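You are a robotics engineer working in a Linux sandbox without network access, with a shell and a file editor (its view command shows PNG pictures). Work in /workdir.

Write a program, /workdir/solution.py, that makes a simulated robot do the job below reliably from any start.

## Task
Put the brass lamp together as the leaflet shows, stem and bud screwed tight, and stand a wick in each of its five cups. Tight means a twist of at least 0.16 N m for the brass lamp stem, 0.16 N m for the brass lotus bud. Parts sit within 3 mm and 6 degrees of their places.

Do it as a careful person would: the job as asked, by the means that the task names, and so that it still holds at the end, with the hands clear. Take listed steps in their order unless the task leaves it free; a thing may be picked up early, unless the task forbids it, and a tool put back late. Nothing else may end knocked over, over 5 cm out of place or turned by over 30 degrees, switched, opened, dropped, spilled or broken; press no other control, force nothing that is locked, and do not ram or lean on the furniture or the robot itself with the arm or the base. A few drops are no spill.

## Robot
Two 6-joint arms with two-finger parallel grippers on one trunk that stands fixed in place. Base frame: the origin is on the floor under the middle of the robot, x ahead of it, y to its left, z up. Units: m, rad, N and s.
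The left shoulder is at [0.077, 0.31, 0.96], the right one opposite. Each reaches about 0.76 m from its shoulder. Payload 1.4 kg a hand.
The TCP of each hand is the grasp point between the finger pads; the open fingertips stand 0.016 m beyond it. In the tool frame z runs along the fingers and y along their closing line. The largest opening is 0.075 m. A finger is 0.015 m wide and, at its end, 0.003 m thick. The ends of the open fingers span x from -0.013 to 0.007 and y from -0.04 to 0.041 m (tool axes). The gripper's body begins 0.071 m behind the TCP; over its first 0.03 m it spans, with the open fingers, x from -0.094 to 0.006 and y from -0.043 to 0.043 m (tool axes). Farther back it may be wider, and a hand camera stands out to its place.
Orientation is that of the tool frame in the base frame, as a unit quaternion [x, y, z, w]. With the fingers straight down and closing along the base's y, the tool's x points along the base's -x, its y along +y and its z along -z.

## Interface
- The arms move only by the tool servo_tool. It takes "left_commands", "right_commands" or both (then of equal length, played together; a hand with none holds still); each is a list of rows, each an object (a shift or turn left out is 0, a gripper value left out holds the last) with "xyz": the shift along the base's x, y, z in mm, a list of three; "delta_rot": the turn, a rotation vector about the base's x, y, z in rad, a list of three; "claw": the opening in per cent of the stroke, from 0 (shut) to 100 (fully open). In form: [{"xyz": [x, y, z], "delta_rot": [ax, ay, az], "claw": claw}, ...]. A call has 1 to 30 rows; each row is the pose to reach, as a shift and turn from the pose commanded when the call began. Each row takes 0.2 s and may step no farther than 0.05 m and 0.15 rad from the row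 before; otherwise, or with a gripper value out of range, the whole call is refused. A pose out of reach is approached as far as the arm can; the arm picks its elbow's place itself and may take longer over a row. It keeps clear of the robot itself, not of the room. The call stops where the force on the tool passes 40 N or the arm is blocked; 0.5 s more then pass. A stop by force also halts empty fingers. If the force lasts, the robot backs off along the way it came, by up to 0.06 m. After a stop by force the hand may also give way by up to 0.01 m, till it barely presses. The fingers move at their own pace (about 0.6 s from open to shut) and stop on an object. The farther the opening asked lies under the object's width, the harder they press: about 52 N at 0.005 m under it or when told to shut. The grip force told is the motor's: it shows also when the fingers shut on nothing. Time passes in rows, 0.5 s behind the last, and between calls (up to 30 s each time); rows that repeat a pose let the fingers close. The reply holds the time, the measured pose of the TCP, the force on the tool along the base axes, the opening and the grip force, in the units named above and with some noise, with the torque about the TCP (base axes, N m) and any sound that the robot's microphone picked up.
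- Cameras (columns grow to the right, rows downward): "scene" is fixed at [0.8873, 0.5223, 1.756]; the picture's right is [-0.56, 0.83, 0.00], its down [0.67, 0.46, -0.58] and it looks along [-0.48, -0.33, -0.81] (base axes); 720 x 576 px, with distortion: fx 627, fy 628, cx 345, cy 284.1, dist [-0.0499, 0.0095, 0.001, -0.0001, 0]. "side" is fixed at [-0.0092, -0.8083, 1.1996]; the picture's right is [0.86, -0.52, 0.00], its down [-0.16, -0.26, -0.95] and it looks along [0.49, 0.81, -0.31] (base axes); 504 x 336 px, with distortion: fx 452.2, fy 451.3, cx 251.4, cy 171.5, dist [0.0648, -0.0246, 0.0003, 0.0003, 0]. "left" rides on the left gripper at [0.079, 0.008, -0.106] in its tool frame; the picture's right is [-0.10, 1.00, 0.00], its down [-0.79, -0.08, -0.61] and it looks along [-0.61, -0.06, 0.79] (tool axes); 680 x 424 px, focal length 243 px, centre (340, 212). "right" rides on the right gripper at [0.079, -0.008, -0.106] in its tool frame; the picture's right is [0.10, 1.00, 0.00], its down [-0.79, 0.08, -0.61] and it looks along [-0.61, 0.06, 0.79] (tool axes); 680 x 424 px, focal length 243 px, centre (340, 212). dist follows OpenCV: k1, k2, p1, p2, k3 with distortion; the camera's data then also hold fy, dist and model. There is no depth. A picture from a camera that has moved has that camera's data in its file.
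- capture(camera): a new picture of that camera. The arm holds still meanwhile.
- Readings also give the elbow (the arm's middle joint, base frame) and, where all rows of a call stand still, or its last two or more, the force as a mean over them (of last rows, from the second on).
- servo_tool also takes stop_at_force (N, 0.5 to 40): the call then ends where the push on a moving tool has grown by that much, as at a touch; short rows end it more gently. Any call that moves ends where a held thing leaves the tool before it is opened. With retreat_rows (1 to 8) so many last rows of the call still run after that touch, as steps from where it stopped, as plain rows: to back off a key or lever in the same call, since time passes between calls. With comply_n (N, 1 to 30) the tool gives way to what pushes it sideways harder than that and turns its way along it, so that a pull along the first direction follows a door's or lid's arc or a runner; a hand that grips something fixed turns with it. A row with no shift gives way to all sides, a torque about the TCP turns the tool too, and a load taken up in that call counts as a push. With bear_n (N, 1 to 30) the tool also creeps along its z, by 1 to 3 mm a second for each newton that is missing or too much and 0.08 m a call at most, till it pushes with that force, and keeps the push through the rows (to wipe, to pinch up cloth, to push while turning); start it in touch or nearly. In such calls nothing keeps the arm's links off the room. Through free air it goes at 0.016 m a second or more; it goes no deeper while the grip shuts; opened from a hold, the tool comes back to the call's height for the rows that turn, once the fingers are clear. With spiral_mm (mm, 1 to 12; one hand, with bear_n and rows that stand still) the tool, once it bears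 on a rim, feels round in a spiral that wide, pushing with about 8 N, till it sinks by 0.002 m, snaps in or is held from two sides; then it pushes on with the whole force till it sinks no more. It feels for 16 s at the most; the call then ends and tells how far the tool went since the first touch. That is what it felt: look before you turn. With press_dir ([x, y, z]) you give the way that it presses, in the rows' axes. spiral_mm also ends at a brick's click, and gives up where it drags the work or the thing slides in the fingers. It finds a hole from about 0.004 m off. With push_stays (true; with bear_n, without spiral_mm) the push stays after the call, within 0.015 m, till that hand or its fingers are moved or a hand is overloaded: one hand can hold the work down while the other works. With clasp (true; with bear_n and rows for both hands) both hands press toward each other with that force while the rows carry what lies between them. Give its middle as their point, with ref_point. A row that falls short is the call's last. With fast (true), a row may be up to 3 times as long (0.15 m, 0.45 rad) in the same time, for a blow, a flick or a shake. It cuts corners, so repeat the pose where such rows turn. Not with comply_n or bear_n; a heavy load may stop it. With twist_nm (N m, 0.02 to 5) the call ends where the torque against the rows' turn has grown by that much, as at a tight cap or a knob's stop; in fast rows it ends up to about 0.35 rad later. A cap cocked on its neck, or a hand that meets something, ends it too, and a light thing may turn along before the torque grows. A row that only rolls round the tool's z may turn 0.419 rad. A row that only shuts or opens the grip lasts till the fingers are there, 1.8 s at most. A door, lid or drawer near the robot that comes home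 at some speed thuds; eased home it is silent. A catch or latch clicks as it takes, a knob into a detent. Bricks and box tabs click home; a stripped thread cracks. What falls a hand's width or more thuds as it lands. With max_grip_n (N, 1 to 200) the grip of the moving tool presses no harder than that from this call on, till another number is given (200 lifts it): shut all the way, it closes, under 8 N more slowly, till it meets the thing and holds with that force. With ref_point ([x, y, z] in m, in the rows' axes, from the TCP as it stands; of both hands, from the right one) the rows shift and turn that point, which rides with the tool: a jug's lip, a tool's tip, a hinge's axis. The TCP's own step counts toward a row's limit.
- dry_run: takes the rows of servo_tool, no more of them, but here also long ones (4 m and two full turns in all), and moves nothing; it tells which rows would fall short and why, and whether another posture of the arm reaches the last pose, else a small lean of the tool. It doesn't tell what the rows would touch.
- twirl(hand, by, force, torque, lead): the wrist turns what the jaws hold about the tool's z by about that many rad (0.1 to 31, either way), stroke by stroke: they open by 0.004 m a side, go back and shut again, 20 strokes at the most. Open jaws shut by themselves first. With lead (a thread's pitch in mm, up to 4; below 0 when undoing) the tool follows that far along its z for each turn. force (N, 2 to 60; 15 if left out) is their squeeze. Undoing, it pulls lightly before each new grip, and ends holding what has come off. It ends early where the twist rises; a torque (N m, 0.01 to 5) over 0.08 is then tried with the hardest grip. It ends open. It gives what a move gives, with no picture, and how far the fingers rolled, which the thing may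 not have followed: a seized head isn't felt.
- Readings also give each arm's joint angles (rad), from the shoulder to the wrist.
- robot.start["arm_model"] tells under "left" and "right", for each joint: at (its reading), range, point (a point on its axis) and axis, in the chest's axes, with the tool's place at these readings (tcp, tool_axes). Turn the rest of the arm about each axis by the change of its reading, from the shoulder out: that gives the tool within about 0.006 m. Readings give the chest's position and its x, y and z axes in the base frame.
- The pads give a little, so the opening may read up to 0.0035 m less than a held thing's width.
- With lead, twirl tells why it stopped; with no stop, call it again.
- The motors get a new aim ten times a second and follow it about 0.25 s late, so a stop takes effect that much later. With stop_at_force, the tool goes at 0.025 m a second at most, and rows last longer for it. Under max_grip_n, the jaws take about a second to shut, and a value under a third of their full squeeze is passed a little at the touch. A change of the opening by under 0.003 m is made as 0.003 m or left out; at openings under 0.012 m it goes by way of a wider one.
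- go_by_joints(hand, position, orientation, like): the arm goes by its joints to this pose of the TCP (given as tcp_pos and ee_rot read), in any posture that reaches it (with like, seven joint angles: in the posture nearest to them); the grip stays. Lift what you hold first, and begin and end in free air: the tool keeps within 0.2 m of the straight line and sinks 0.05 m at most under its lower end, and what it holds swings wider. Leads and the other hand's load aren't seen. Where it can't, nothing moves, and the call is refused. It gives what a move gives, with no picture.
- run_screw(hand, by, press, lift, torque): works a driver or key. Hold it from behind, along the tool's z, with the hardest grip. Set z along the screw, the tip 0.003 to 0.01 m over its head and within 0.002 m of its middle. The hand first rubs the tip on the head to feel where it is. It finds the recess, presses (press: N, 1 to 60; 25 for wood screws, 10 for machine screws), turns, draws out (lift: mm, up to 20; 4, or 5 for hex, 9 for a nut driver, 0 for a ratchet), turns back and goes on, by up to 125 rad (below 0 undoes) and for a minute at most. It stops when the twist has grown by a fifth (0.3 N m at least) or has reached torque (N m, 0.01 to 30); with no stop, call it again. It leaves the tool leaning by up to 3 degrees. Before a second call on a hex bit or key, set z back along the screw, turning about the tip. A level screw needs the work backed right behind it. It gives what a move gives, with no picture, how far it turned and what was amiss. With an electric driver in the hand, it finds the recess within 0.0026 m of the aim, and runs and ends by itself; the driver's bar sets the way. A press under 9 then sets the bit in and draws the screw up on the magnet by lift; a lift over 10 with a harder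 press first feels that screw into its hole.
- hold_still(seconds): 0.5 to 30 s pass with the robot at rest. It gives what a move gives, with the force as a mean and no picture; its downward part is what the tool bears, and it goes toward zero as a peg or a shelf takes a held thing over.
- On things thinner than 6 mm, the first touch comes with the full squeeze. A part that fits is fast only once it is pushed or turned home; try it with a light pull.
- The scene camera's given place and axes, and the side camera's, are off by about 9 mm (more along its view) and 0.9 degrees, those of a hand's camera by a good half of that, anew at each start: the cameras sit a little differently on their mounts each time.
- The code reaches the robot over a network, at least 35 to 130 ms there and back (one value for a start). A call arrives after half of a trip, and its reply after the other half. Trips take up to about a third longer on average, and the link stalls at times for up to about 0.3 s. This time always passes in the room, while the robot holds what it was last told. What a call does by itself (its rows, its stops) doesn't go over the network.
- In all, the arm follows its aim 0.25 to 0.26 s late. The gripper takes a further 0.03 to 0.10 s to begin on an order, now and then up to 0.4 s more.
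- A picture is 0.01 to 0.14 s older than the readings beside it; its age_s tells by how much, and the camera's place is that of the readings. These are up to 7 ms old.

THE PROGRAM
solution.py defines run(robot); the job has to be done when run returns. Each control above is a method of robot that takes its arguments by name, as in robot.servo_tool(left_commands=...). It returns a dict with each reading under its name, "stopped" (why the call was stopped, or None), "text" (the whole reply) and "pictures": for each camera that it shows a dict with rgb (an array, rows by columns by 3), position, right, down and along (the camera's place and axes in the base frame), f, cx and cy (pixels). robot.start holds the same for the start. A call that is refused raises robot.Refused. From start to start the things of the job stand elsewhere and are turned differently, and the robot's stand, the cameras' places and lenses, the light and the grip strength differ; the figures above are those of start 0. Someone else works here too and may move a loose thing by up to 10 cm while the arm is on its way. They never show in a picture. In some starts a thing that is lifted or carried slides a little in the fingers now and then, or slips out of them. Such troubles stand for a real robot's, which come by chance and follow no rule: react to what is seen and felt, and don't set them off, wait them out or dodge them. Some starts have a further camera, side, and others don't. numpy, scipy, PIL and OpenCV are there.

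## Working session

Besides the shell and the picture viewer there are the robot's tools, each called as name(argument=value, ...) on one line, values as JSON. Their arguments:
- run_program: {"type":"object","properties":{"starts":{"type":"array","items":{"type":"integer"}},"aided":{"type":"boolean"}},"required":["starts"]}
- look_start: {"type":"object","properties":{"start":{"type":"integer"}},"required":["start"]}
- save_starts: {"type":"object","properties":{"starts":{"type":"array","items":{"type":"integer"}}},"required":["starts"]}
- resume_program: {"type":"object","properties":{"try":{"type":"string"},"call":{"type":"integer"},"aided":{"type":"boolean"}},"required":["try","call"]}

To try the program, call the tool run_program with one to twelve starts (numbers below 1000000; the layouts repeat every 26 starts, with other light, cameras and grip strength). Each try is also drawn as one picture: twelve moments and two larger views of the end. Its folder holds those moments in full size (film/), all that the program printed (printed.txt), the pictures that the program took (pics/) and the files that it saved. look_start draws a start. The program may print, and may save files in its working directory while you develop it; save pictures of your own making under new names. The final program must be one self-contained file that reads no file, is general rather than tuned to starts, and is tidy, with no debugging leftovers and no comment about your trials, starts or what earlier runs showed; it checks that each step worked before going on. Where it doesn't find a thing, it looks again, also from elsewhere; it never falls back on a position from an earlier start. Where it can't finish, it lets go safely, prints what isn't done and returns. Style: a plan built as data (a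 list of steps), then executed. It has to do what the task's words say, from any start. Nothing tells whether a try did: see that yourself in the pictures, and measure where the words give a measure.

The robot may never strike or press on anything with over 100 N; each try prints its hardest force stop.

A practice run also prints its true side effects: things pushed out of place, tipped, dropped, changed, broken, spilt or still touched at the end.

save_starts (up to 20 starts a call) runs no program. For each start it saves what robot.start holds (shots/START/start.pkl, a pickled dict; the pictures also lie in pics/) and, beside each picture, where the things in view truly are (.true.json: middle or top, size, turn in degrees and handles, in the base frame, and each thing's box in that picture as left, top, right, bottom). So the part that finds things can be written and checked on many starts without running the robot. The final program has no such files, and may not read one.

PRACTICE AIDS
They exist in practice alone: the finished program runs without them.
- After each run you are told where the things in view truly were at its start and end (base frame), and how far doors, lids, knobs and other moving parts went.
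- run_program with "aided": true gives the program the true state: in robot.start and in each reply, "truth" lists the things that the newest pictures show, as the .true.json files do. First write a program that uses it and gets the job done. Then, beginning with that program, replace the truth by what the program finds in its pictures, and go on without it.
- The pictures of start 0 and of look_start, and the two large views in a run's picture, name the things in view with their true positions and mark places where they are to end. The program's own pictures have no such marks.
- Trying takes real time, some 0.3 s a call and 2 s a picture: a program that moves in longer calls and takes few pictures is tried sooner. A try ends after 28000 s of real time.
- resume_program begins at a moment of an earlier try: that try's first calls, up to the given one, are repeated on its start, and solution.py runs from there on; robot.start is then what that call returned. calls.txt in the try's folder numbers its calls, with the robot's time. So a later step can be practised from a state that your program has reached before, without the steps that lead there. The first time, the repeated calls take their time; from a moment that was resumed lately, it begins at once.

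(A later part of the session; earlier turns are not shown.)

```bash
cd /workdir; cat dev/src/70_job.py | head -520
```

```text
# ---------------------------------------------------------------- the job

SURVEY = {  # tool poses for the first pictures: x, y, z, heading, lean, roll
    "left": [(0.27, 0.28, 1.06, -0.1, 0.6, 0.0), (0.42, 0.2, 1.06, -0.2, 0.5, 0.0), (0.30, 0.10, 0.96, -0.2, 0.1, 0.0),
             (0.38, 0.06, 0.96, -0.6, 0.15, 1.1), (0.46, 0.05, 0.96, -0.1, 0.3, 0.0), (0.38, -0.03, 0.98, -1.2, 0.4, 0.0),
             (0.33, -0.04, 0.95, -0.8, 0.15, -0.9)],
    "right": [(0.33, -0.47, 0.97, -0.3, 0.3, 0.0), (0.37, -0.45, 0.88, 0.2, 0.25, 0.0), (0.28, -0.30, 1.04, 0.0, 0.6, 0.0),
              (0.40, -0.30, 0.96, 0.0, 0.1, 1.2), (0.52, -0.27, 0.95, 0.0, 0.25, 0.0), (0.43, -0.17, 0.98, 1.0, 0.35, 0.0),
              (0.27, -0.17, 0.95, 0.1, 0.05, 0.0), (0.38, -0.08, 0.96, 0.6, 0.15, -1.1), (0.47, -0.08, 0.955, 0.1, 0.3, 0.0),
              (0.35, 0.06, 0.97, 0.8, 0.3, 0.0)]}
SEATS = {FOOT: 0.0, DISH: 42 * MM, STEM: 56 * MM, RING: 155 * MM, BUD: 171 * MM}  # heights in the finished lamp
STUDS = {DISH: FOOT, STEM: FOOT, RING: STEM, BUD: STEM}  # on whose stud each part goes
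THREADS, LEAD = {STEM: 6 * np.pi, BUD: 12 * np.pi}, 0.2 * MM  # about how far they turn till tight, and sink for each rad
TIGHT = 0.22  # N m; the task asks for 0.16
HOVER = 22 * MM  # over a stud, for the last look
SWEEPS = [(0, 0), (0, 0), (0, 2), (0, -2), (-3, 0), (0, 4), (0, -4), (3, 0)]  # mm ahead of and beside where a stud is seen
CUP_FLOORS = CUPS @ shift(z=2.5 * MM)
SEATED = np.r_[2 * MM, 2 * MM, 2 * MM, 0.01, 0.01, 0.2]  # doubts about a part on the lamp,
GRIPPED = np.r_[[1.2 * MM] * 3, [0.03] * 3]  # about one in the hand,
SLIPPED = np.r_[[5 * MM] * 3, [0.2] * 3]  # and about one that has slid there


class Job:
    """What is known of the counter and the lamp, and the steps that work on them."""

    def __init__(self, robot):
        self.arms = [Arm(robot, name) for name in SURVEY]
        self.chance = np.random.default_rng(0)
        self.scene = None
        self.lamp, self.cups = {}, {}  # the parts put together, by shape, and the wicks, by cup
        self.turned = {}  # how far the stem and the bud have been screwed on
        self.last_seen = None  # where a part got lost

    def loose(self, shape):
        return [part for part in self.scene.without(*self.lamp.values(), *self.cups.values()) if part.shape is shape]

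    # moving

    def move(self, arm, pose, opening=None):
        goal, slack = arm.backward(pose)
        if slack < 0:
            raise Trouble("a pose is out of reach")
        postures = plan_path(arm, self.scene, goal, max(arm.width, opening or 0), self.chance)
        note("move", arm.name, pose[:3, 3], len(postures))
        arm.run(eased(arm, postures), opening)
        arm.trim(postures[-1] - postures[-2])

    def park(self, arm):
        pose = tool_pose(0.15, 0.56 * arm.side, 1.07, 1.25 * arm.side, 0.5)
        if norm(arm.pose[:3, 3] - pose[:3, 3]) > 0.05:
            self.move(arm, pose)

    def travel(self, arm, pose, opening=None):
        """Bring one hand to the pose, with the other out of its way."""
        self.park(self.arms[arm is self.arms[0]])
        self.move(arm, pose, opening)

    def back_off(self, arm):
        arm.withdraw(arm.pose @ shift(z=-RUN_UP))

    def lift(self, arm):
        arm.withdraw(shift(z=LIFT) @ arm.pose)

    # looking

    def views_of(self, arm, part, near, eyes=(), count=2, lowest=0.0):
        """Pictures of the part from round the pose near, from sides unlike each other and the given eyes."""
        views = []
        for _ in range(count):
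            self.travel(arm, plan_vantage(arm, self.scene, part, near, [*eyes, *(view.eye for view in views)], self.chance, lowest))
            views.append(arm.look())
        return views

    def standpoint(self, part, lowest=0.0):
        """An arm, and a tool pose over the part, to look at it from."""
        x, y, z = part.middle
        arm = min(self.arms, key=lambda arm: abs(y - 0.8 * arm.base[1] - 0.2 * arm.pose[1, 3]))
        away = part.middle - arm.base
        near = tool_pose(x, y, z, np.arctan2(away[1], away[0]), np.clip(3.5 * (norm(away[:2]) - 0.38), 0, 0.9))
        return arm, shift(z=max(0.05, lowest - z - 0.02)) @ near @ shift(z=-0.05)

    def views_from_above(self, part, lowest=0.0):
        arm, near = self.standpoint(part, lowest)
        return self.views_of(arm, part, near, lowest=lowest)

    def survey(self):
        """Calibrate both hands and find the board, the mat and the parts."""
        aside = lambda arm: arm.follow(straight(arm.pose, tool_pose(0.22, 0.36 * arm.side, 1.0, 0, 0.1), 0.04, 0.13))
        views = []
        for arm, other in (self.arms, self.arms[::-1]):
            aside(other)
            for place in SURVEY[arm.name]:
                arm.follow(straight(arm.pose, tool_pose(*place), 0.04, 0.12))
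                views.append(arm.look())
        calibrate(self.arms, views)
        board = find_board(views)
        self.scene = scene = Scene(board, find_mat(views, board))
        for shape in (FOOT, DISH, RING, STEM, BUD, WICK):
            places = scene.places_for(shape, board[:3, 3] + (0, 0.04, 0), np.array([0.18, 0.36]))
            scene.parts += search(shape, views, places, scene, len(CUPS) if shape is WICK else 1)
        note("survey", board[:3, 3], self.scene.mat[:3, 3], *[f"\n   {p.shape.name} {p.middle} {p.tilt / DEG:.0f} {p.match:.2f}" for p in scene.parts])

    def seek(self, shape, wanted=1):
        """Look over the counter, from the likeliest place on, till so many loose parts of this shape are known."""
        scene, views = self.scene, []
        likeliest = transform(scene.board.pose, PEG + (0.04, 0, 0)) if self.last_seen is None else self.last_seen
        spots = transform(scene.board.pose, grid((-0.13, -0.27, 0), (0.13, 0.39, 0), 0.13).reshape(-1, 3))
        for spot in [likeliest, *sorted(spots, key=lambda spot: norm(spot - likeliest))]:
            missing = wanted - len(self.loose(shape))
            if missing <= 0:
                break
            with suppress(Trouble):
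                mark = Part(WICK, shift(*spot[:2], scene.ground(spot)))
                views = views[-6:] + self.views_from_above(mark, lowest=0.87 if STEM in self.lamp else 0.93)
                scene.parts += search(shape, views, scene.places_for(shape, spot, 0.1), scene, missing)
            note("seek", shape.name, spot, [(p.middle, round(p.match, 2)) for p in self.loose(shape)])
        self.last_seen = None
        if not self.loose(shape):
            raise Trouble(f"the {shape.name} wasn't found")
        return self.loose(shape)

    def refind(self, part, views):
        """Bring a loose part in line with fresh views; if it has gone far, the step has to begin again."""
        scene, shape, before = self.scene, part.shape, part.middle
        trials = [(Part(shape, part.pose), ANYHOW)]
        if part.tilt < 12 * DEG:
            yaw = np.arctan2(part.pose[1, 0], part.pose[0, 0])
            trials.insert(0, (Part(shape, shift(*part.pose[:2, 3], scene.ground(before)) @ turn("z", yaw)), STANDING))
        found = right_way_round(best_fit(trials, views, scene.screens(part)), views, scene.screens(part))
        scene.parts.remove(part)
        note("refind", shape.name, (twist_between(part.pose, found.pose) * 1e3).round(1), "tilt %.0f match %.2f colour %.2f" % (found.tilt / DEG, found.match, colour_share(found, views)), [v.id for v in views])
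        if found.match < 0.7 or colour_share(found, views) < 0.6:
            near = search(shape, views, scene.places_for(shape, before, 0.12), scene, 1)
            near += [found] * bool(found.match > 0.5 and colour_share(found, views) > 0.7)
            if not near:
                self.last_seen = before
                raise Trouble(f"the {shape.name} is no longer there")
            found = max(near, key=lambda near: near.match)
        part.pose, part.match = found.pose, found.match
        scene.parts.append(part)
        if norm(part.middle - before) > 15 * MM:
            raise Trouble(f"the {shape.name} has been moved")

    def height_of(self, shape):
        """How high a part sits on the lamp just now."""
        return SEATS[shape] + (LEAD * max(THREADS[shape] - self.turned[shape], 0) if shape in THREADS else 0)

    def column(self, count=None):
        """The lamp's round parts, or so many of the lowest, as one part."""
        bodies = [(shape.bodies[0][0], shift(z=self.height_of(shape))) for shape in list(self.lamp)[:count] if shape is not RING]
        return Part(Shape("lamp", bodies, core=(0, 0)), shift(*self.lamp[FOOT].pose[:2, 3], TABLE))

    def refind_lamp(self, views):
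        """Bring the lamp in line with fresh views and tell whether they show it; if it has gone far, the step has to begin again."""
        column, before = self.column(), self.lamp[FOOT].middle
        screens = self.scene.screens(*(part for part in self.lamp.values() if part.shape is not RING))
        found = best_fit([(self.column(), STANDING)], views, screens, (8, 5, 3, 2))
        if found.match < 0.55:  # its top part may have come off, or it may stand elsewhere
            trials = [found, self.column(max(len(self.lamp) - 1, 1))]
            trials += [Part(column.shape, pose) for pose in brassy_places(column.shape, column.pose, views)]
            screens = self.scene.screens(*self.lamp.values(), *self.cups.values())
            found = best_fit([(trial, STANDING) for trial in trials], views, screens, (8, 5, 3, 2))
        note("lamp", (twist_between(self.lamp[FOOT].pose, found.pose) * 1e3).round(1), "match %.2f" % found.match, [v.id for v in views])
        if found.match < 0.5:
            return False
        for shape, part in self.lamp.items():
            yaw = np.arctan2(part.pose[1, 0], part.pose[0, 0]) if shape is RING else 0.0
            part.pose = shift(*transform(found.pose, self.height_of(shape) * UP)) @ turn("z", yaw)
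        if RING in self.lamp:
            ring = self.lamp[RING]
            trials = [(Part(RING, ring.pose @ turn("z", yaw * DEG)), SEATED) for yaw in (0, 12, -12, 24, -24, 36)]
            best = best_fit(trials, views, self.scene.screens(ring), reaches=(5, 3, 2))
            note("ring", (twist_between(ring.pose, best.pose) * 1e3).round(1), "match %.2f" % best.match)
            ring.pose, ring.match = best.pose, best.match
            for cup, wick in self.cups.items():
                wick.pose = ring.pose @ CUP_FLOORS[cup]
        if norm(self.lamp[FOOT].middle - before) > 15 * MM:
            raise Trouble("the lamp has been moved")
        return True

    def sight_lamp(self, arm, part, near, views=()):
        """Look at a part of the lamp from two sides round the pose near, and from more till the lamp is made out."""
        views = list(views)
        for count in range(2, 6):
            views += self.views_of(arm, part, near, [view.eye for view in views], count - len(views))
            if self.refind_lamp(views):
                return views
            part = self.lamp[FOOT]
        raise Trouble("the lamp can't be made out")

    def refind_held(self, arm, views):
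        """See how the part sits in the hand."""
        views = [view.as_from(arm.joints) for view in views]
        tool = views[0].tool
        found = best_fit([(arm.held.moved(tool), doubt) for doubt in (GRIPPED, SLIPPED)], views, [], reaches=(6, 4, 3, 2))
        note("held", found.shape.name, (twist_between(tool @ arm.held.pose @ shift(*found.shape.middle), found.pose @ shift(*found.shape.middle)) * 1e3).round(1), "match %.2f" % found.match, "w %.1f" % (arm.width * 1e3), [v.id for v in views])
        if found.match > 0.4:
            arm.held = found.moved(inverse(tool))

    # taking and giving

    def take(self, part, goals):
        """Pick the part up in a grip that suits one of the goals or a resting place; gives the route."""
        shape = part.shape
        route = plan_route(self.arms, self.scene, part, goals)
        if route.arm:
            near = route.take @ shift(z=-RUN_UP)
            views = self.views_of(route.arm, part, near, [(near @ route.arm.mount)[:3, 3]])
        else:
            views = self.views_from_above(part)
        self.refind(part, views)
        route = plan_route(self.arms, self.scene, part, goals)
        if not route.arm:
            raise Trouble(f"the {shape.name} is out of reach")
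        arm, planned = route.arm, part.pose
        note("route", shape.name, arm.name, "%.1f" % route.cost, (inverse(part.pose) @ route.take)[:3, 2:].T, "relay" * all(route.goal is not goal for goal in goals))
        self.travel(arm, route.take @ shift(z=-RUN_UP), route.width + FINGER_ROOM)
        views.append(arm.look())
        last = best_fit([(Part(shape, planned), SEATED)], views[-1:], self.scene.screens(part))
        self.refind(part, views if last.match > 0.4 else views[-1:])
        take = part.pose @ inverse(planned) @ route.take
        arm.approach(take, -RUN_UP * take[:3, 2])
        arm.grip(0, 5 if shape is WICK else 8 if route.width > 0.04 else 200)
        note("gripped", shape.name, "%.1f" % (arm.width * 1e3), (twist_between(take, arm.pose) * 1e3).round(1))
        if not 0.4 * route.width < arm.width < route.width + 4 * MM:
            raise Trouble(f"the {shape.name} isn't between the fingers")
        self.scene.parts.remove(part)
        arm.held = part.moved(inverse(arm.pose))
        pads = transform(inverse(take), part.middle)[1] - arm.held.middle[1]
        arm.held = arm.held.moved(shift(y=pads))  # the jaws centre it
        arm.burden_point = arm.held.middle
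        arm.bear(shape.weight)
        self.lift(arm)
        self.check_hold(arm)
        return route

    def check_hold(self, arm):
        if arm.width < 0.3 * arm.held.shape.width:
            raise Trouble(f"the {arm.held.shape.name} has slipped out")

    def let_go(self, arm):
        """Open the hand and draw it back; gives the part as it was left."""
        part, arm.held = arm.held.moved(arm.pose), None
        self.scene.parts.append(part)
        arm.bear(0, arm.width + FINGER_ROOM)
        self.back_off(arm)
        return part

    def set_down(self, arm, goals):
        """Put the held part at one of the goals; gives that goal's number and the part."""
        k, pose = plan_giving(arm, self.scene, goals)
        self.travel(arm, shift(z=LIFT) @ pose)
        held = arm.held
        self.refind_held(arm, [arm.look()])
        if norm(held.skin - arm.held.skin).max() > MM:
            pose = plan_giving(arm, self.scene, goals[k:k + 1])[1]
        above = shift(z=8 * MM) @ pose
        asked = arm.approach(above, (LIFT - 8 * MM) * UP)
        arm.follow(straight(above, pose, 3 * MM) + (asked - above))
        note("down", (twist_between(pose, arm.pose) * 1e3).round(1), "rise %.1f" % (1e3 * ((pose @ arm.held.pose)[2, 3] - goals[k][2, 3])))
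        self.check_hold(arm)
        return k, self.let_go(arm)

    def fetch(self, shape, goals):
        """Get a part into a hand that can put it at one of the goals, by way of resting places if need be; gives that arm."""
        for arm in self.arms:
            if arm.held:
                return arm
        part = min(self.seek(shape), key=lambda part: (part.tries, part.tilt < 30 * DEG, part.middle[1]))
        part.tries += 1
        for _ in range(3):
            route = self.take(part, goals)
            if any(route.goal is goal for goal in goals):
                return route.arm
            part = self.set_down(route.arm, [route.goal])[1]
        raise Trouble(f"no grip on the {shape.name} will do")

    def recover(self, keep_hold):
        """Draw the hands back, and empty them unless they are to keep hold."""
        for arm in self.arms:
            cramped = self.scene and clearances(arm, self.scene, arm.joints[None], arm.width)[1].min() < MARGIN
            if arm.held and arm.width > 0.3 * arm.held.shape.width:
                if cramped:
                    self.lift(arm)
                if not keep_hold:
                    self.set_down(arm, resting_places(self.scene, arm.held.moved(arm.pose), self.scene.parts))
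                continue
            if arm.held:
                self.last_seen, arm.held = arm.pose[:3, 3], None
            arm.bear(0, np.clip(arm.width + FINGER_ROOM, 0.03, MAX_OPENING))
            if cramped:
                self.back_off(arm)

    # the steps

    def find_foot(self):
        for shape in (STEM, FOOT):
            part = self.seek(shape)[0]
        self.lamp[FOOT] = part
        self.scene.mind_leaflet(part)

    def put_on(self, shape):
        """Fetch a part and put it on its stud; gives a view of it there."""
        carrier = self.lamp[STUDS[shape]]
        depth = SEATS[carrier.shape] + carrier.shape.height - SEATS[shape]
        top_of = lambda part: transform(part.pose, part.shape.height * UP)
        seats = lambda: [shift(*top_of(carrier) - depth * UP)]
        arm = self.fetch(shape, seats())
        above = lambda height: shift(z=depth + height) @ plan_giving(arm, self.scene, seats())[1]
        views = self.sight_lamp(arm, carrier, above(HOVER + 10 * MM))
        self.refind_held(arm, views)
        self.travel(arm, above(HOVER))
        for ahead, aside in np.array(SWEEPS) * MM:
            latest = [*views, arm.look()]
            self.refind_lamp(latest)
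            self.refind_held(arm, latest[-1:])
            stud = best_fit([(Part(carrier.shape, carrier.pose), SEATED)], latest, self.scene.screens(carrier), reaches=(3, 2))
            note("stud", (twist_between(carrier.pose, stud.pose) * 1e3).round(1), "%.2f" % stud.match)
            top = top_of(stud if stud.match > 0.6 else carrier)
            away = top - arm.base
            if self.thread(arm, shift(*top) @ turn("z", np.arctan2(away[1], away[0])) @ shift(ahead, aside), depth):
                self.lamp[shape], self.turned[shape] = self.let_go(arm), 0.0
                return arm.look()
            arm.withdraw(shift(z=top[2] + HOVER - (arm.pose @ arm.held.pose)[2, 3]) @ arm.pose)
        raise Trouble(f"the {shape.name} doesn't go on its stud")

    def thread(self, arm, top, depth):
        """Draw the held part, tipped, along x over the stud's top till its hole catches, and let it down; tells whether that worked."""
        held = inverse(top) @ arm.pose @ arm.held.pose
        upright = make_pose(np.zeros(3), Rotation.align_vectors(UP, held[:3, 2])[0].as_matrix() @ held[:3, :3]) @ inverse(arm.held.pose)
        at = lambda ahead, height, tilt: top @ shift(ahead, 0, height) @ turn("y", -tilt) @ upright

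        def has_room(tilt):
            joints, slack = arm.backward(np.array([at(-5 * MM, HOVER, tilt), at(-5 * MM, -3 * MM, tilt), at(2 * MM, -6 * MM, tilt)]))
            centres, radii = arm_spheres(arm, joints, arm.width)
            return slack.min() > 0.02 and (self.scene.distance(centres, self.scene.parts) > radii).all()

        def height_after(*poses):
            arm.follow(poses)
            self.check_hold(arm)
            note("thread", "%.0f" % (tilt / DEG), ((inverse(top) @ arm.pose @ arm.held.pose)[:3, 3] * 1e3).round(1), arm.force)
            return (arm.pose @ arm.held.pose)[2, 3] - top[2, 3]

        tilt = next(filter(has_room, np.array([8, 5, 2]) * DEG), 0.0)
        start, behind = at(-5 * MM, HOVER, tilt), at(-5 * MM, -2.5 * MM, tilt)
        touch = height_after(*straight(arm.pose, start, 8 * MM, 0.05), start, *straight(start, behind, 4.1 * MM))
        beyond = at(2 * MM, touch - 4.5 * MM, tilt)
        if height_after(*straight(behind, beyond, 3.3 * MM)) > touch - 1.8 * MM:
            return False
        height = height_after(*straight(beyond, at(0, touch - 7 * MM, 0), 4 * MM, 0.04))
        if arm.held.shape in THREADS:
            return height < touch - 2.3 * MM
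        return height_after(*straight(arm.pose, shift(z=-depth - height - 4 * MM) @ arm.pose, 4 * MM)) < touch - depth + 6 * MM

    def verify(self, part, doubts, sits_right, views):
        """Whether a part on the lamp sits right, by these views and more if need be; gives also the part as it was seen."""
        nearest = min(self.arms, key=lambda arm: norm(arm.pose[:3, 3] - part.middle))
        arm, near = (nearest, nearest.pose) if norm(nearest.pose[:3, 3] - part.middle) < 0.12 else self.standpoint(part)
        for count in (max(2 - len(views), 0), 2):
            views = self.sight_lamp(arm, part, near, views + self.views_of(arm, part, near, [view.eye for view in views], count))
            found = best_fit([(Part(part.shape, part.pose), doubt) for doubt in doubts], views, self.scene.screens(part), (6, 4, 3, 2, 2))
            note("seat", part.shape.name, ((found.middle - part.middle) * 1e3).round(1), "tilt %.1f match %.2f colour %.2f" % (found.tilt / DEG, found.match, colour_share(found, views)), [v.id for v in views])
            if found.match > 0.5 and found.tilt < 6 * DEG and sits_right(found.middle - part.middle):
                return True, found
        return False, found

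    def mount(self, shape):
        """Put a part on its stud, unless it is there, and see that it sits right; if not, it counts as loose again."""
        views = [] if shape in self.lamp else [self.put_on(shape)]
        right, found = self.verify(self.lamp[shape], (SEATED, SLIPPED), lambda miss: norm(miss) < 5 * MM, views)
        if not right and (self.turned[shape] == 0 or found.match < 0.5):
            self.lamp.pop(shape).pose = found.pose
            raise Trouble(f"the {shape.name} doesn't sit right")

    def tighten(self, shape):
        """Turn a part clockwise, stroke by stroke, till the wrist feels it tight."""
        self.mount(shape)
        part = self.lamp[shape]
        arm, first, sweep = plan_strokes(self.arms, self.scene, part)
        note("strokes", arm.name, "%.0f" % (sweep / DEG), (inverse(part.pose) @ first)[:3, 2:].T)
        count = int(np.ceil(sweep / (30 * DEG)))
        stroke = turn("z", np.linspace(0, -sweep, 4 * count + 1)) @ inverse(part.pose) @ first
        views = self.sight_lamp(arm, self.column(), part.pose @ stroke[2 * count] @ shift(z=-RUN_UP))
        self.travel(arm, part.pose @ stroke[0] @ shift(z=-RUN_UP), shape.width + FINGER_ROOM)
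        self.refind_lamp(views + [arm.look()])
        arm.approach(part.pose @ stroke[0], -RUN_UP * stroke[0, :3, 2])

        def resistance(start, end):
            arm.follow(part.pose @ stroke[4 * start + 1:4 * end + 1])
            return arm.moment[2]

        idle, tight, limit = [resistance(leg, leg + 1) for leg in range(count)], 0, max(self.turned[shape], THREADS[shape]) + 15
        note("idle", np.array(idle))
        while tight < 2:
            if self.turned[shape] > limit:
                raise Trouble(f"the {shape.name} doesn't get tight")
            views = [arm.look()]
            arm.follow(part.pose @ stroke[-2::-1])
            self.refind_lamp(views + [arm.look()])
            arm.grip(0)
            if arm.width < 0.5 * shape.width:
                raise Trouble(f"the {shape.name} isn't between the fingers")
            arm.burden, arm.burden_point = np.r_[1.5 * UP, 0, 0, 0], np.zeros(3)
            marks = range(count + 1) if tight or self.turned[shape] + sweep > THREADS[shape] - 1 else (0, count)
            for start, end in zip(marks, marks[1:]):
                torque = resistance(start, end) - idle[end - 1]
                self.turned[shape] += sweep * (end - start) / count
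                tight = tight + 1 if torque > TIGHT and self.turned[shape] > 0.6 * THREADS[shape] else 0
                note("turn", "%.1f %.2f" % (self.turned[shape], torque), (twist_between(part.pose @ stroke[4 * end], arm.pose) * 1e3).round(0), arm.force, "%.1f" % (arm.width * 1e3))
                if tight == 2:
                    break
            arm.bear(0, shape.width + FINGER_ROOM)
        self.turned[shape] = max(self.turned[shape], THREADS[shape])
        self.back_off(arm)

    def fill_cups(self, count):
        """Stand wicks in the cups till so many are filled."""
        while len(self.cups) < count:
            ring, free = self.lamp[RING], [cup for cup in range(len(CUPS)) if cup not in self.cups]
            goals = lambda: list(ring.pose @ CUP_FLOORS[free] @ shift(z=1.0 * MM))
            arm = self.fetch(WICK, goals())
            views = self.sight_lamp(arm, ring, shift(z=LIFT) @ plan_giving(arm, self.scene, goals())[1])
            self.refind_held(arm, views)
            k, wick = self.set_down(arm, goals())
            self.cups[free[k]] = wick
            self.check_wick(free[k], [arm.look()])

    def check_wick(self, cup, views):
        """See that a wick stands upright in the middle of this cup; if not, it counts as loose again."""
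        right, found = self.verify(self.cups[cup], (SEATED * (1, 1, 0.5, 1, 1, 1), SLIPPED), lambda miss: norm(miss[:2]) < 2.8 * MM, views)
        if not right:
            self.cups.pop(cup).pose = found.pose
            raise Trouble("a wick doesn't stand right")

    def review(self):
        """See that all wicks still stand."""
        self.fill_cups(len(CUPS))
        arm, near = self.standpoint(self.lamp[RING])
        views = self.views_of(arm, self.lamp[RING], near, count=3)
        for cup in range(len(CUPS)):
            self.check_wick(cup, views)

    def clear_hands(self):
        for arm in self.arms:
            self.park(arm)


PLAN = [
    ("look the counter over", Job.survey),
    ("find the foot", Job.find_foot),
    ("put the dish on the foot", Job.mount, DISH),
    ("stand the stem on the foot", Job.mount, STEM),
    ("screw the stem tight", Job.tighten, STEM),
    ("put the ring on the stem", Job.mount, RING),
    ("stand the bud on the stem", Job.mount, BUD),
    ("screw the bud tight", Job.tighten, BUD),
    *[(f"stand wick {count} in a cup", Job.fill_cups, count) for count in range(1, len(CUPS) + 1)],
    ("see that all wicks stand", Job.review),
    ("draw the hands back", Job.clear_hands),
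]
ATTEMPTS = 8


def carry_out(job, title, action, *arguments):
    """Do one step, afresh after each trouble; tells whether it got done."""
    for attempt in range(ATTEMPTS):
        try:
            action(job, *arguments)
            return True
        except Trouble as trouble:
            print(f"{title}: {trouble}")
            note("TROUBLE", title, trouble)
        for _ in range(3):
            with suppress(Trouble):
                job.recover(keep_hold=attempt % 2 == 0)
                break
    return False


def run(robot):
    job = Job(robot)
    for number, step in enumerate(PLAN):
        if not carry_out(job, *step):
            with suppress(Trouble):
                job.clear_hands()
            print("Not done: " + "; ".join(title for title, *_ in PLAN[number:]))
            return
    print("The lamp is put together, with a wick in each cup.")
```

```bash
cd /workdir; cat dev/src/40_shapes.py dev/src/50_scene.py
```

```text
# ---------------------------------------------------------------- the parts' shapes

class Lathe:
    """A round body, from its profile: (radius, height) in mm, from the bottom over the side to the top."""
    GRAIN, RIM = 0.5 * MM, 90 * MM

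    def __init__(self, *profile):
        self.profile = np.array(profile, float) * MM
        section = np.vstack([self.profile, (self.profile * (-1, 1))[::-1]]) if self.profile[0, 0] == 0 else self.profile
        inside = np.zeros(np.int32((self.profile.max(0) + 2 * self.RIM) / self.GRAIN)[::-1], np.uint8)
        cv2.fillPoly(inside, [np.int32((section + self.RIM) / self.GRAIN * 8)], 1, cv2.LINE_8, 3)
        self.gaps = np.float32(self.GRAIN * (ndimage.distance_transform_edt(1 - inside) - ndimage.distance_transform_edt(inside)))
        runs = np.diff(self.profile, axis=0)
        self.lengths, self.normals = norm(runs), unit(runs)[:, ::-1] * (1, -1)

    def distance(self, points):
        x, y, z = np.moveaxis(points, -1, 0)
        return sample(self.gaps, (np.stack([np.hypot(x, y), z], -1) + self.RIM) / self.GRAIN)

    @staticmethod
    def place(sections, angles):
        return np.c_[sections[:, 0] * np.cos(angles), sections[:, 0] * np.sin(angles), sections[:, 1]]

    def stations(self, spacing):
        """Points along the profile, with the normals there."""
        counts = np.maximum(np.round(self.lengths / spacing), 1).astype(int)
        runs = np.repeat(np.arange(len(counts)), counts)
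        shares = np.concatenate([(np.arange(count) + 0.5) / count for count in counts])[:, None]
        return self.profile[runs] * (1 - shares) + self.profile[runs + 1] * shares, self.normals[runs]

    @staticmethod
    def round_about(radii, spacing):
        """Numbers of circles and angles on them, evenly spaced."""
        counts = np.ceil(2 * np.pi * radii / spacing).astype(int)
        return np.repeat(np.arange(len(radii)), counts), np.concatenate([np.arange(count) * 2 * np.pi / max(count, 1) for count in counts])

    def skin(self, spacing):
        sections, _ = self.stations(spacing)
        circles, angles = self.round_about(sections[:, 0], spacing)
        return self.place(sections[circles], angles)

    def outline(self, eye, spacing):
        """Points where the surface turns away from the eye, and the surface's normals there."""
        x, y, height = eye
        away, bearing = np.hypot(x, y), np.arctan2(y, x)
        sections, normals = self.stations(spacing)
        cosines = (sections[:, 0] * normals[:, 0] - normals[:, 1] * (height - sections[:, 1])) / (normals[:, 0] * away + 1e-12)
        flank = (abs(cosines) < 1) & (normals[:, 0] > 0)
        swings = np.arccos(cosines[flank])
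        circles, angles = self.round_about(self.profile[1:-1, 0], spacing)
        rims, below, above = self.profile[1:-1][circles], self.normals[:-1][circles], self.normals[1:][circles]
        sight = np.c_[away * np.cos(angles), np.full(len(angles), height)] - rims
        lower, upper = (sight * below).sum(1), (sight * above).sum(1)
        edge = (lower * upper < 0) & (below[:, 0] * above[:, 1] > below[:, 1] * above[:, 0])
        blend = unit(below * abs(upper)[:, None] + above * abs(lower)[:, None])
        angles = bearing + np.r_[swings, -swings, angles[edge]]
        return (self.place(np.r_[sections[flank], sections[flank], rims[edge]], angles),
                self.place(np.r_[normals[flank], normals[flank], blend[edge]], angles))


class Shape:
    """A kind of part, made of round bodies at their poses.  Its frame lies in the middle of its underside."""

    def __init__(self, name, bodies, core, weight=0.0, width=0.0, holds=(), brass=True):
        self.name, self.weight, self.width, self.brass = name, weight, width * MM, brass
        self.bodies = bodies if isinstance(bodies, list) else [(bodies, np.eye(4))]
        self.core_radius, self.core = np.array(core) * MM  # its roundest feature, and how high that lies
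        self.holds = np.array(holds) * MM  # where the pads may take it: height, and how far the tips reach beyond
        self.skin = np.concatenate([transform(pose, body.skin(6 * MM)) for body, pose in self.bodies])
        self.height = max(pose[2, 3] + pose[2, 2] * body.profile[:, 1].max() for body, pose in self.bodies)
        self.radius, self.middle = norm(self.skin[:, :2]).max(), np.array([0, 0, self.height / 2])
        self.reach = norm(self.skin - self.middle).max()

    def distance(self, points):
        return np.min([body.distance((points - pose[:3, 3]) @ pose[:3, :3]) for body, pose in self.bodies], 0)

    def outline(self, eye, spacing):
        pieces = [(body.outline((eye - pose[:3, 3]) @ pose[:3, :3], spacing), pose) for body, pose in self.bodies]
        return (np.concatenate([transform(pose, points) for (points, _), pose in pieces]),
                np.concatenate([normals @ pose[:3, :3].T for (_, normals), pose in pieces]))


CUPS = turn("z", np.arange(5) * 72 * DEG) @ shift(46 * MM)
FOOT = Shape("foot", Lathe((0, 0), (58, 0), (58, 6), (51, 7), (45, 9.5), (41.4, 19.4), (32, 24.7), (18.3, 30.8), (10.5, 33), (10, 37),
                           (15, 39), (14.5, 42), (3.6, 42), (3.6, 68), (0, 68)), core=(55, 8), weight=11.0, width=7.5, holds=[(58, 10)])
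DISH = Shape("dish", Lathe((5, 0), (45.3, 0), (53.4, 5.7), (59.9, 9.6), (59.3, 11.3), (52, 7.5), (44, 3), (13, 3), (12.2, 14), (5, 14), (5, 0)),
             core=(56, 10), weight=1.55, width=25, holds=[(9.5, 4.5), (11.5, 4.5), (11.5, 3)])
STEM = Shape("stem", Lathe((0, 0), (12.8, 0), (12.7, 11.2), (8.2, 16.1), (8, 21.7), (11.6, 26.4), (13.1, 34.6), (13.4, 44.5), (10.3, 55.7),
                           (7.3, 71.3), (7.9, 76.4), (11, 79.2), (7.2, 82.2), (7.2, 86.8), (11.7, 96), (12, 99), (3.6, 99), (3.6, 127), (0, 127)),
             core=(14, 42), weight=2.8, width=26, holds=[(94, 14), (40, 12)])
HUB = Lathe((4.4, 0), (11.8, 0), (11.8, 16), (4.4, 16), (4.4, 0))
CUP = Lathe((0, 0), (9.6, 0), (11.7, 3.5), (13.8, 9.4), (12, 9.4), (9, 2.5), (0, 2.5))
SPOKE = Lathe((0, 0), (3.3, 0), (3.3, 26), (0, 26))
RING = Shape("ring", [(HUB, np.eye(4))] + [(CUP, cup) for cup in CUPS]
             + [(SPOKE, cup @ shift(-11 * MM, 0, 1.9 * MM) @ turn("y", -90 * DEG)) for cup in CUPS],
             core=(13, 8), weight=1.05, width=24, holds=[(11.5, 5), (13.5, 4.5)])
BUD = Shape("bud", Lathe((0, 0), (11.9, 0), (11.9, 4), (7.8, 8), (11.9, 13.3), (13.6, 18.5), (13.8, 27), (10.5, 35.6), (4.8, 44.4), (0, 53.2)),
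            core=(14, 22), weight=1.0, width=27, holds=[(23, 10), (23, 6), (23, 3), (23, 1.5), (7, 5)])
WICK = Shape("wick", Lathe((0, 0), (5.9, 0), (7.2, 3.2), (7.3, 9), (6.9, 13.6), (3.3, 20.6), (1.7, 25.5), (0.8, 31), (0, 31)),
             core=(7.7, 9), weight=0.0, width=14.5, holds=[(11.5, 5), (12, 3), (13, 1.5), (17, 1.2)], brass=False)


@dataclass(eq=False)
class Part:
    shape: Shape
    pose: np.ndarray
    match: float = 0.0  # the share of its outline that the last pictures bore out
    tries: int = 0

    @property
    def middle(self):
        return transform(self.pose, self.shape.middle)

    @property
    def reach(self):
        return self.shape.reach

    @property
    def brass(self):
        return self.shape.brass

    @property
    def skin(self):
        return transform(self.pose, self.shape.skin)

    @property
    def tilt(self):
        return np.arccos(np.clip(self.pose[2, 2], -1, 1))

    def distance(self, points):
        return self.shape.distance(transform(inverse(self.pose), points))

    def moved(self, by):
        return Part(self.shape, by @ self.pose, self.match)


STANDING = np.r_[10 * MM, 10 * MM, 1.5 * MM, 0.004, 0.004, 0.2]  # doubts about a part's place and turn
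ANYHOW = np.r_[10 * MM, 10 * MM, 10 * MM, 0.4, 0.4, 0.4]


def visible_outline(part, view, others=()):
    """The outline's points in the view, their pixels, the outward direction there, and how well each should show."""
    eye = transform(inverse(part.pose), view.eye)
    away = norm(eye - part.shape.middle)
    points, normals = part.shape.outline(eye, max(1.5 * MM, 3 * away / view.lens[0, 0], part.shape.radius / 16))
    points, normals = transform(part.pose, points), normals @ part.pose[:3, :3].T
    pixels, outward = view.project(points), unit(normals @ view.camera[:3, :2])
    steps = np.r_[np.geomspace(2 * MM, max(away - 0.04, 0.05), 40), -np.geomspace(2 * MM, 0.2, 20)]
    sight = (points + 0.8 * MM * normals)[:, None] + unit(view.eye - points)[:, None] * steps[:, None]
    worth = 1.0 * (view.shows(pixels + 2 * outward) & view.shows(pixels - 2 * outward) & (sight[:, 0, 2] > TABLE + 0.5 * MM))
    for thing in (part, *others, *(held for held in view.load if held.shape is not part.shape)):
        if norm(np.cross(thing.middle - view.eye, unit(part.middle - view.eye))) < thing.reach + part.reach:
            seen = worth > 0
            met = thing.distance(sight[seen]) < np.maximum(0.05 * abs(steps) - 1.5 * MM, 0)
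            alike = met[:, 40:].any(1) & (thing.brass == part.brass)
            worth[seen] = np.minimum(worth[seen], np.where(met[:, :40].any(1), 0, np.where(alike, 0.2, 1)))
    seen = worth > 0
    return points[seen], pixels[seen], outward[seen], worth[seen], worth.sum() / max(len(seen), 1)


def find_edges(view, pixels, outward, reach, brass):
    """How far along the outward direction the picture's edge lies, and how plain it is."""
    steps = np.arange(-reach - 1, reach + 1.1, 0.5)
    across = sample(view.tones, pixels[:, None] + steps[:, None] * outward[:, None])
    change = (across[:, :-2] - across[:, 2:]) / (across[..., :1].mean(1, keepdims=True) + 0.3)
    if brass:
        strength = np.hypot(0.3 * change[..., 0], np.maximum(change[..., 2] + 0.5 * change[..., 1], 0))
    else:
        strength = norm(change * (1, 2, 2))
    place, height = peaks(strength * (1 - 0.5 * (steps[1:-1] / (reach + 0.5)) ** 2))
    return steps[1] + place / 2, height


def fit_outline(part, views, doubt, others=(), reaches=(5, 3, 2, 2)):
    """Move the part, within the doubt about its middle and its turn, till its outline lies on the views' edges.

    Each view may see the part shifted a little, the more so the less it is like the last one.
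    """
    centred = shift(*part.shape.middle)
    start, prior, slips = part.pose @ centred, np.diag(doubt ** -2), np.zeros((len(views), 3))
    for reach in reaches:
        weights, pull, hits, count, fits = prior, -prior @ twist_between(start, part.pose @ centred), 0, 0, []
        for view, slip in zip(views, slips):
            points, pixels, outward, worth, _ = visible_outline(part.moved(shift(*slip)), view, others)
            if len(points) < 6:
                continue
            miss, plain = find_edges(view, pixels, outward, reach, part.shape.brass)
            push = np.array([((view.project(points + 1e-5 * e) - pixels) * outward).sum(1) / 1e-5 for e in np.eye(3)]).T
            slope = np.c_[push, np.cross(points - slip - part.middle, push)]
            weighted = slope.T * worth * np.minimum(plain / 0.04, 1) ** 2 / (1 + (2.5 * miss / reach) ** 2) ** 2 / 0.5 ** 2
            own, own_pull, leeway = weighted @ slope, weighted @ (miss + push @ slip), view.leeway(views[-1])
            give = np.linalg.inv(own[:3, :3] + np.eye(3) / leeway ** 2)
            weights, pull = weights + own - own[:, :3] @ give @ own[:3], pull + own_pull - own[:, :3] @ give @ own_pull[:3]
            fits.append((slip, give @ own_pull[:3], give @ own[:3], 2 * leeway))
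            hits, count = hits + worth @ (np.minimum(plain / 0.04, 1) * np.clip(2 - abs(miss) / 0.7, 0, 1)), count + worth.sum()
        step = np.linalg.solve(weights, pull)
        for slip, wanted, follows, most in fits:
            slip[:] = unit(wanted - follows @ step) * min(norm(wanted - follows @ step), most)
        part.pose, part.match = nudged(part.pose @ centred, step) @ inverse(centred), hits / (count + 4)


# ---------------------------------------------------------------- finding things

BOARD_SIZE = np.array([0.23, 0.31])
PEG = np.array([0.07, -0.115, 0.0])  # on the board, where the stem is kept
TRUNK = np.array([(-9, -9, 0), (0.157, 9, 0.925)])


def box_distance(points, low, high):
    beyond = np.array([np.maximum(low[k] - points[..., k], points[..., k] - high[k]) for k in range(3)], np.float32)
    return np.sqrt((np.maximum(beyond, 0) ** 2).sum(0)) + np.minimum(beyond.max(0), 0)


def parts_distance(points, parts):
    gaps = np.ones(points.shape[:-1])
    for part in parts:
        near = box_distance(points, part.middle, part.middle) < part.reach + 0.06
        gaps[near] = np.minimum(gaps[near], part.distance(points[near]))
    return gaps


def floor_plan(views, height, step):
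    """Places at this height, and the colours that the views mostly show there (nan: not seen)."""
    places = grid((0.12, -0.55, height), (0.85, 0.4, height), step)[:, :, 0]
    layers = []
    for view in views:
        pixels = view.project(places)
        seen = view.shows(pixels) & (unit(view.eye - places)[..., 2] > 0.45)
        layers.append(np.where(seen[..., None], sample(view.colour, pixels), np.nan))
    layers = np.sort(layers, 0)
    return places, np.take_along_axis(layers, np.isfinite(layers).sum(0, keepdims=True) // 3, 0)[0]


def find_board(views, step=2 * MM):
    """The pose of the wooden parts board, by its yellow against the counter."""
    places, colours = floor_plan(views, BOARD, step)
    yellow = np.float32(np.clip(np.nan_to_num(colours[..., 2], nan=0.12), 0.08, 0.26))
    around, best = grid((-0.21, -0.21, 0), (0.21, 0.21, 0), step)[:, :, 0], (-np.inf, None)
    for yaw in np.arange(-20, 20.1, 0.5) * DEG:
        edge = (abs(transform(turn("z", -yaw), around))[..., :2] - BOARD_SIZE / 2).max(-1)
        band = -np.clip(edge / step, -1, 1) * np.exp(-(edge / (8 * MM)) ** 2)
        _, top, _, (col, row) = cv2.minMaxLoc(cv2.filter2D(yellow, -1, np.float32(band - abs(band) * band.sum() / abs(band).sum())))
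        if top > best[0]:
            best = top, shift(*places[row, col]) @ turn("z", yaw)
    return best[1]


def find_mat(views, board):
    """A pose on the floor under the front edge of the dark mat, behind the middle of the board."""
    places, colours = floor_plan(views, MAT, 2 * MM)
    near = np.isfinite(colours[..., 0]) & (abs(places - board[:3, 3] - (0.13, 0, 0)) < (0.05, 0.3, 1)).all(-1)
    places, bright = places[near], colours[near][:, 0]
    bright = np.sign(bright - np.percentile(bright, (10, 80)).mean())
    poses = (shift(*board[:2, 3]) @ turn("z", np.arange(-6, 6.1, 0.25) * DEG)[:, None] @ shift(np.arange(105, 160) * MM)).reshape(-1, 4, 4)
    return min(poses, key=lambda pose: bright @ ((places - pose[:3, 3]) @ pose[:3, 0] > 0))


def round_spots(shape, views, places):
    """How well the views show, at each place, a round thing of the size and colour of the shape's core."""
    total, count = np.zeros(len(places)), np.zeros(len(places))
    for view in views:
        local = transform(inverse(view.camera), places)
        scale = 2 * view.lens[0, 0] / np.maximum(norm(local) + local[:, 2], 1e-3)
        levels = np.round(2 * np.log2(scale * shape.core_radius / SPOT)).astype(int)
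        seen = view.shows(view.project(places)) & (levels >= -1)
        for level in np.unique(levels[seen]):
            chosen = seen & (levels == level)
            total[chosen] += sample(view.roundness(level, shape.brass), view.on_sphere(local[chosen], level))
        count += seen
    return total / (count + 1.5)


def guesses(shape, core, ground):
    """Poses to try for a part whose core is at this place, each with whether it stands on the ground."""
    yaws = np.arange(0, 72, 12) * DEG if shape is RING else [0.0]
    for yaw in yaws:
        if abs(core[2] - shape.core - ground) < max(6 * MM, shape.core):
            yield shift(*core[:2], ground) @ turn("z", yaw), True
    tilts = ((40, 6), (92, 20 if shape is STEM else 10)) if shape.height > shape.radius * 2 else ((0, 1), (18, 5))
    for tilt, count in tilts:
        for heading in np.arange(count) * 2 * np.pi / count:
            for yaw in yaws[::2]:
                yield shift(*core) @ turn("z", heading) @ turn("y", tilt * DEG) @ turn("z", yaw - heading) @ shift(z=-shape.core), False


def best_views(part, views, others, count):
    """The views that show most of the part, the best one last."""
    worth = [visible_outline(part, view, others)[3].sum() / norm(view.eye - part.middle) for view in views]
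    return [views[i] for i in np.argsort(worth)[-count:] if worth[i] > 0]


def best_fit(trials, views, screens, reaches=(11, 8, 6, 4, 3, 2, 2)):
    """Fit each (part, doubt) and give the best part; a later one has to be clearly better."""
    best = None
    for part, doubt in trials:
        fit_outline(part, views, doubt, screens, reaches)
        if best is None or part.match > best.match + 0.04:
            best = part
    return best


def right_way_round(part, views, screens):
    """A lying part looks much the same turned a little or end for end; gives the one that fits best."""
    if part.tilt < 45 * DEG or not 0.4 < part.match < 0.85:
        return part
    yaws, tilts = np.transpose([(0, 72), (0, 110), (15, 92), (-15, 92), (180, 85), (180, 105)]) * DEG
    core = shift(*transform(part.pose, part.shape.core * UP)) @ turn("z", np.arctan2(part.pose[1, 2], part.pose[0, 2]))
    poses = core @ turn("z", yaws) @ turn("y", tilts) @ shift(z=-part.shape.core)
    return best_fit([(Part(part.shape, pose), ANYHOW) for pose in (part.pose, *poses)], views, screens)


def search(shape, views, places, scene, wanted):
    """Parts of this shape whose cores lie among the places, the best matches first."""
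    scores, found = round_spots(shape, views, places), []
    if shape is RING:
        hubs, cups = np.argsort(scores)[-1500:], transform(turn("z", np.arange(0, 72, 4) * DEG), CUPS[:, :3, 3])
        around = round_spots(shape, views, (places[hubs, None, None] + cups).reshape(-1, 3))
        scores[hubs] += 2 * around.reshape(len(hubs), -1, 5).mean(2).max(1)
    for _ in range(2 * wanted + 5):
        core, score = places[scores.argmax()], scores.max()
        if score < 0.1 or sum(part.match > 0.78 for part in found) >= wanted:
            break
        scores[norm(places - core) < max(12 * MM, shape.core_radius / 3)] = 0
        others = scene.screens() + found
        near = best_views(Part(shape, shift(*core) @ shift(z=-shape.core)), views, others, 7)
        trials = [(Part(shape, pose), STANDING if stands else ANYHOW) for pose, stands in guesses(shape, core, scene.ground(core))]
        for part, doubt in trials:
            fit_outline(part, near[-5:], doubt, reaches=(10, 6, 4) if shape.radius > 0.03 else (6, 4))
        trials = sorted(trials, key=lambda trial: -trial[0].match - 0.1 * (trial[1] is STANDING))[:4]
        for part, doubt in trials:
            fit_outline(part, near, doubt, others)
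        part = max(trials, key=lambda trial: trial[0].match + 0.05 * (trial[1] is STANDING))[0]
        part = right_way_round(part, near[-4:], others)
        note("spot", shape.name, core, "%.2f" % score, "%.2f" % part.match, "%.0f" % (part.tilt / DEG), "%.2f" % colour_share(part, near))
        if part.match > 0.55 and colour_share(part, near) > 0.6 and scene.holds(part):
            found = [other for other in found if other.distance(part.skin).min() > -2 * MM or other.match > part.match]
            if all(other.distance(part.skin).min() > -2 * MM for other in found):
                found.append(part)
                scores[part.distance(places) < 3 * MM] = 0
    return sorted(found, key=lambda part: -part.match)[:wanted]


def colour_share(part, views):
    """How much of the part shows in its proper colour."""
    pixels = [view.project(part.skin) for view in views]
    shares = [sample(view.likeness[part.shape.brass], spots)[view.shows(spots)] for view, spots in zip(views, pixels)]
    return np.concatenate(shares + [[0.0]]).mean()


def brassy_places(shape, pose, views, reach=0.13, count=8):
    """Poses round the given one where the views show brass all over the shape."""
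    offsets = grid((-reach, -reach, 0), (reach, reach, 0), 5 * MM).reshape(-1, 3)
    skins = transform(pose, shape.skin[::8]) + offsets[:, None]
    shown = [(view.shows(pixels), sample(view.likeness[True], pixels)) for view in views for pixels in [view.project(skins)]]
    scores = sum((seen * brass).sum(1) for seen, brass in shown) / (sum(seen.sum(1) for seen, _ in shown) + 0.1 * skins.shape[1])
    for _ in range(count):
        best = offsets[scores.argmax()]
        scores[norm(offsets - best) < 12 * MM] = 0
        yield shift(*best) @ pose


class Board:
    """The wooden parts board; its frame lies in the middle of its top."""
    reach, brass = norm(BOARD_SIZE) / 2, None

    def __init__(self, pose):
        self.pose, self.middle = pose, pose[:3, 3]

    def distance(self, points):
        return box_distance(transform(inverse(self.pose), points), np.r_[-BOARD_SIZE / 2, -0.1], np.r_[BOARD_SIZE / 2, 0])


class Scene:
    """Where the parts lie, and what else stands in the way."""

    def __init__(self, board, mat):
        self.board, self.mat, self.parts = Board(board), mat, []
        self.fixtures = {"counter": np.array([(-9, -9, 0), (9, 9, TABLE)]),  # boxes in the mat's frame
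                         "mat": np.array([(0, -9, 0), (9, 9, MAT)]),
                         "figures": np.array([(0.04, -9, 0), (9, 9, 0.93)]),
                         "display": np.array([(0.145, -9, 0), (9, 9, 1.4)]),
                         "sponge": np.array([(-0.235, -9, 0), (9, -0.42, 0.785)]),
                         "leaflet": np.array([(-0.26, 0.42, 0), (9, 9, 1.02)])}

    def mind_leaflet(self, foot):
        """The leaflet stands beyond the board and the foot."""
        self.fixtures["leaflet"][0, 1] = max(0.375, transform(inverse(self.mat), foot.middle)[1] + 0.09)

    def over_counter(self, points):
        """How far the points are behind the counter's front edge."""
        return transform(inverse(self.mat), points)[..., 0] + 0.27

    def ground(self, point):
        on_board = self.board.distance(np.r_[point[:2], TABLE]) < 0
        return BOARD if on_board else TABLE if transform(inverse(self.mat), point)[0] < 0 else MAT

    def distance(self, points, parts):
        """How far the points are from the fixtures and from these parts; exact only nearby."""
        local = transform(inverse(self.mat), points)
        return np.min([self.board.distance(points), parts_distance(points, parts), box_distance(points, *TRUNK)]
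                      + [box_distance(local, *box) for box in self.fixtures.values()], 0)

    def without(self, *parts):
        return [part for part in self.parts if part not in parts]

    def screens(self, *parts):
        """What may hide these parts."""
        return self.without(*parts) + [Board(shift(z=-2 * MM) @ self.board.pose)]

    def holds(self, part):
        """Whether a part could rest there: on something, and in nothing."""
        return -5 * MM < self.distance(part.skin, self.without(part)).min() < 6 * MM

    def places_for(self, shape, centre, reach):
        """Where the core of such a part could be, on the counter or on another part, within reach of the centre."""
        step, above = max(2.5 * MM, shape.core_radius / 8), max(shape.core, shape.core_radius / 3) + 8 * MM
        low, high = centre[:2] - reach, centre[:2] + reach
        places = [grid((*low, TABLE + 4 * MM), (*high, BOARD + above), step)]
        places += [grid(np.r_[np.maximum(part.skin.min(0)[:2], low), max(BOARD + above, part.skin[:, 2].min())],
                        np.r_[np.minimum(part.skin.max(0)[:2], high), part.skin[:, 2].max() + above], step) for part in self.parts]
        places = np.concatenate([block.reshape(-1, 3) for block in places])
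        gaps = self.distance(places, self.parts)
        return places[(gaps > min(shape.core, shape.core_radius) / 2) & (gaps < shape.core + 6 * MM)]
```

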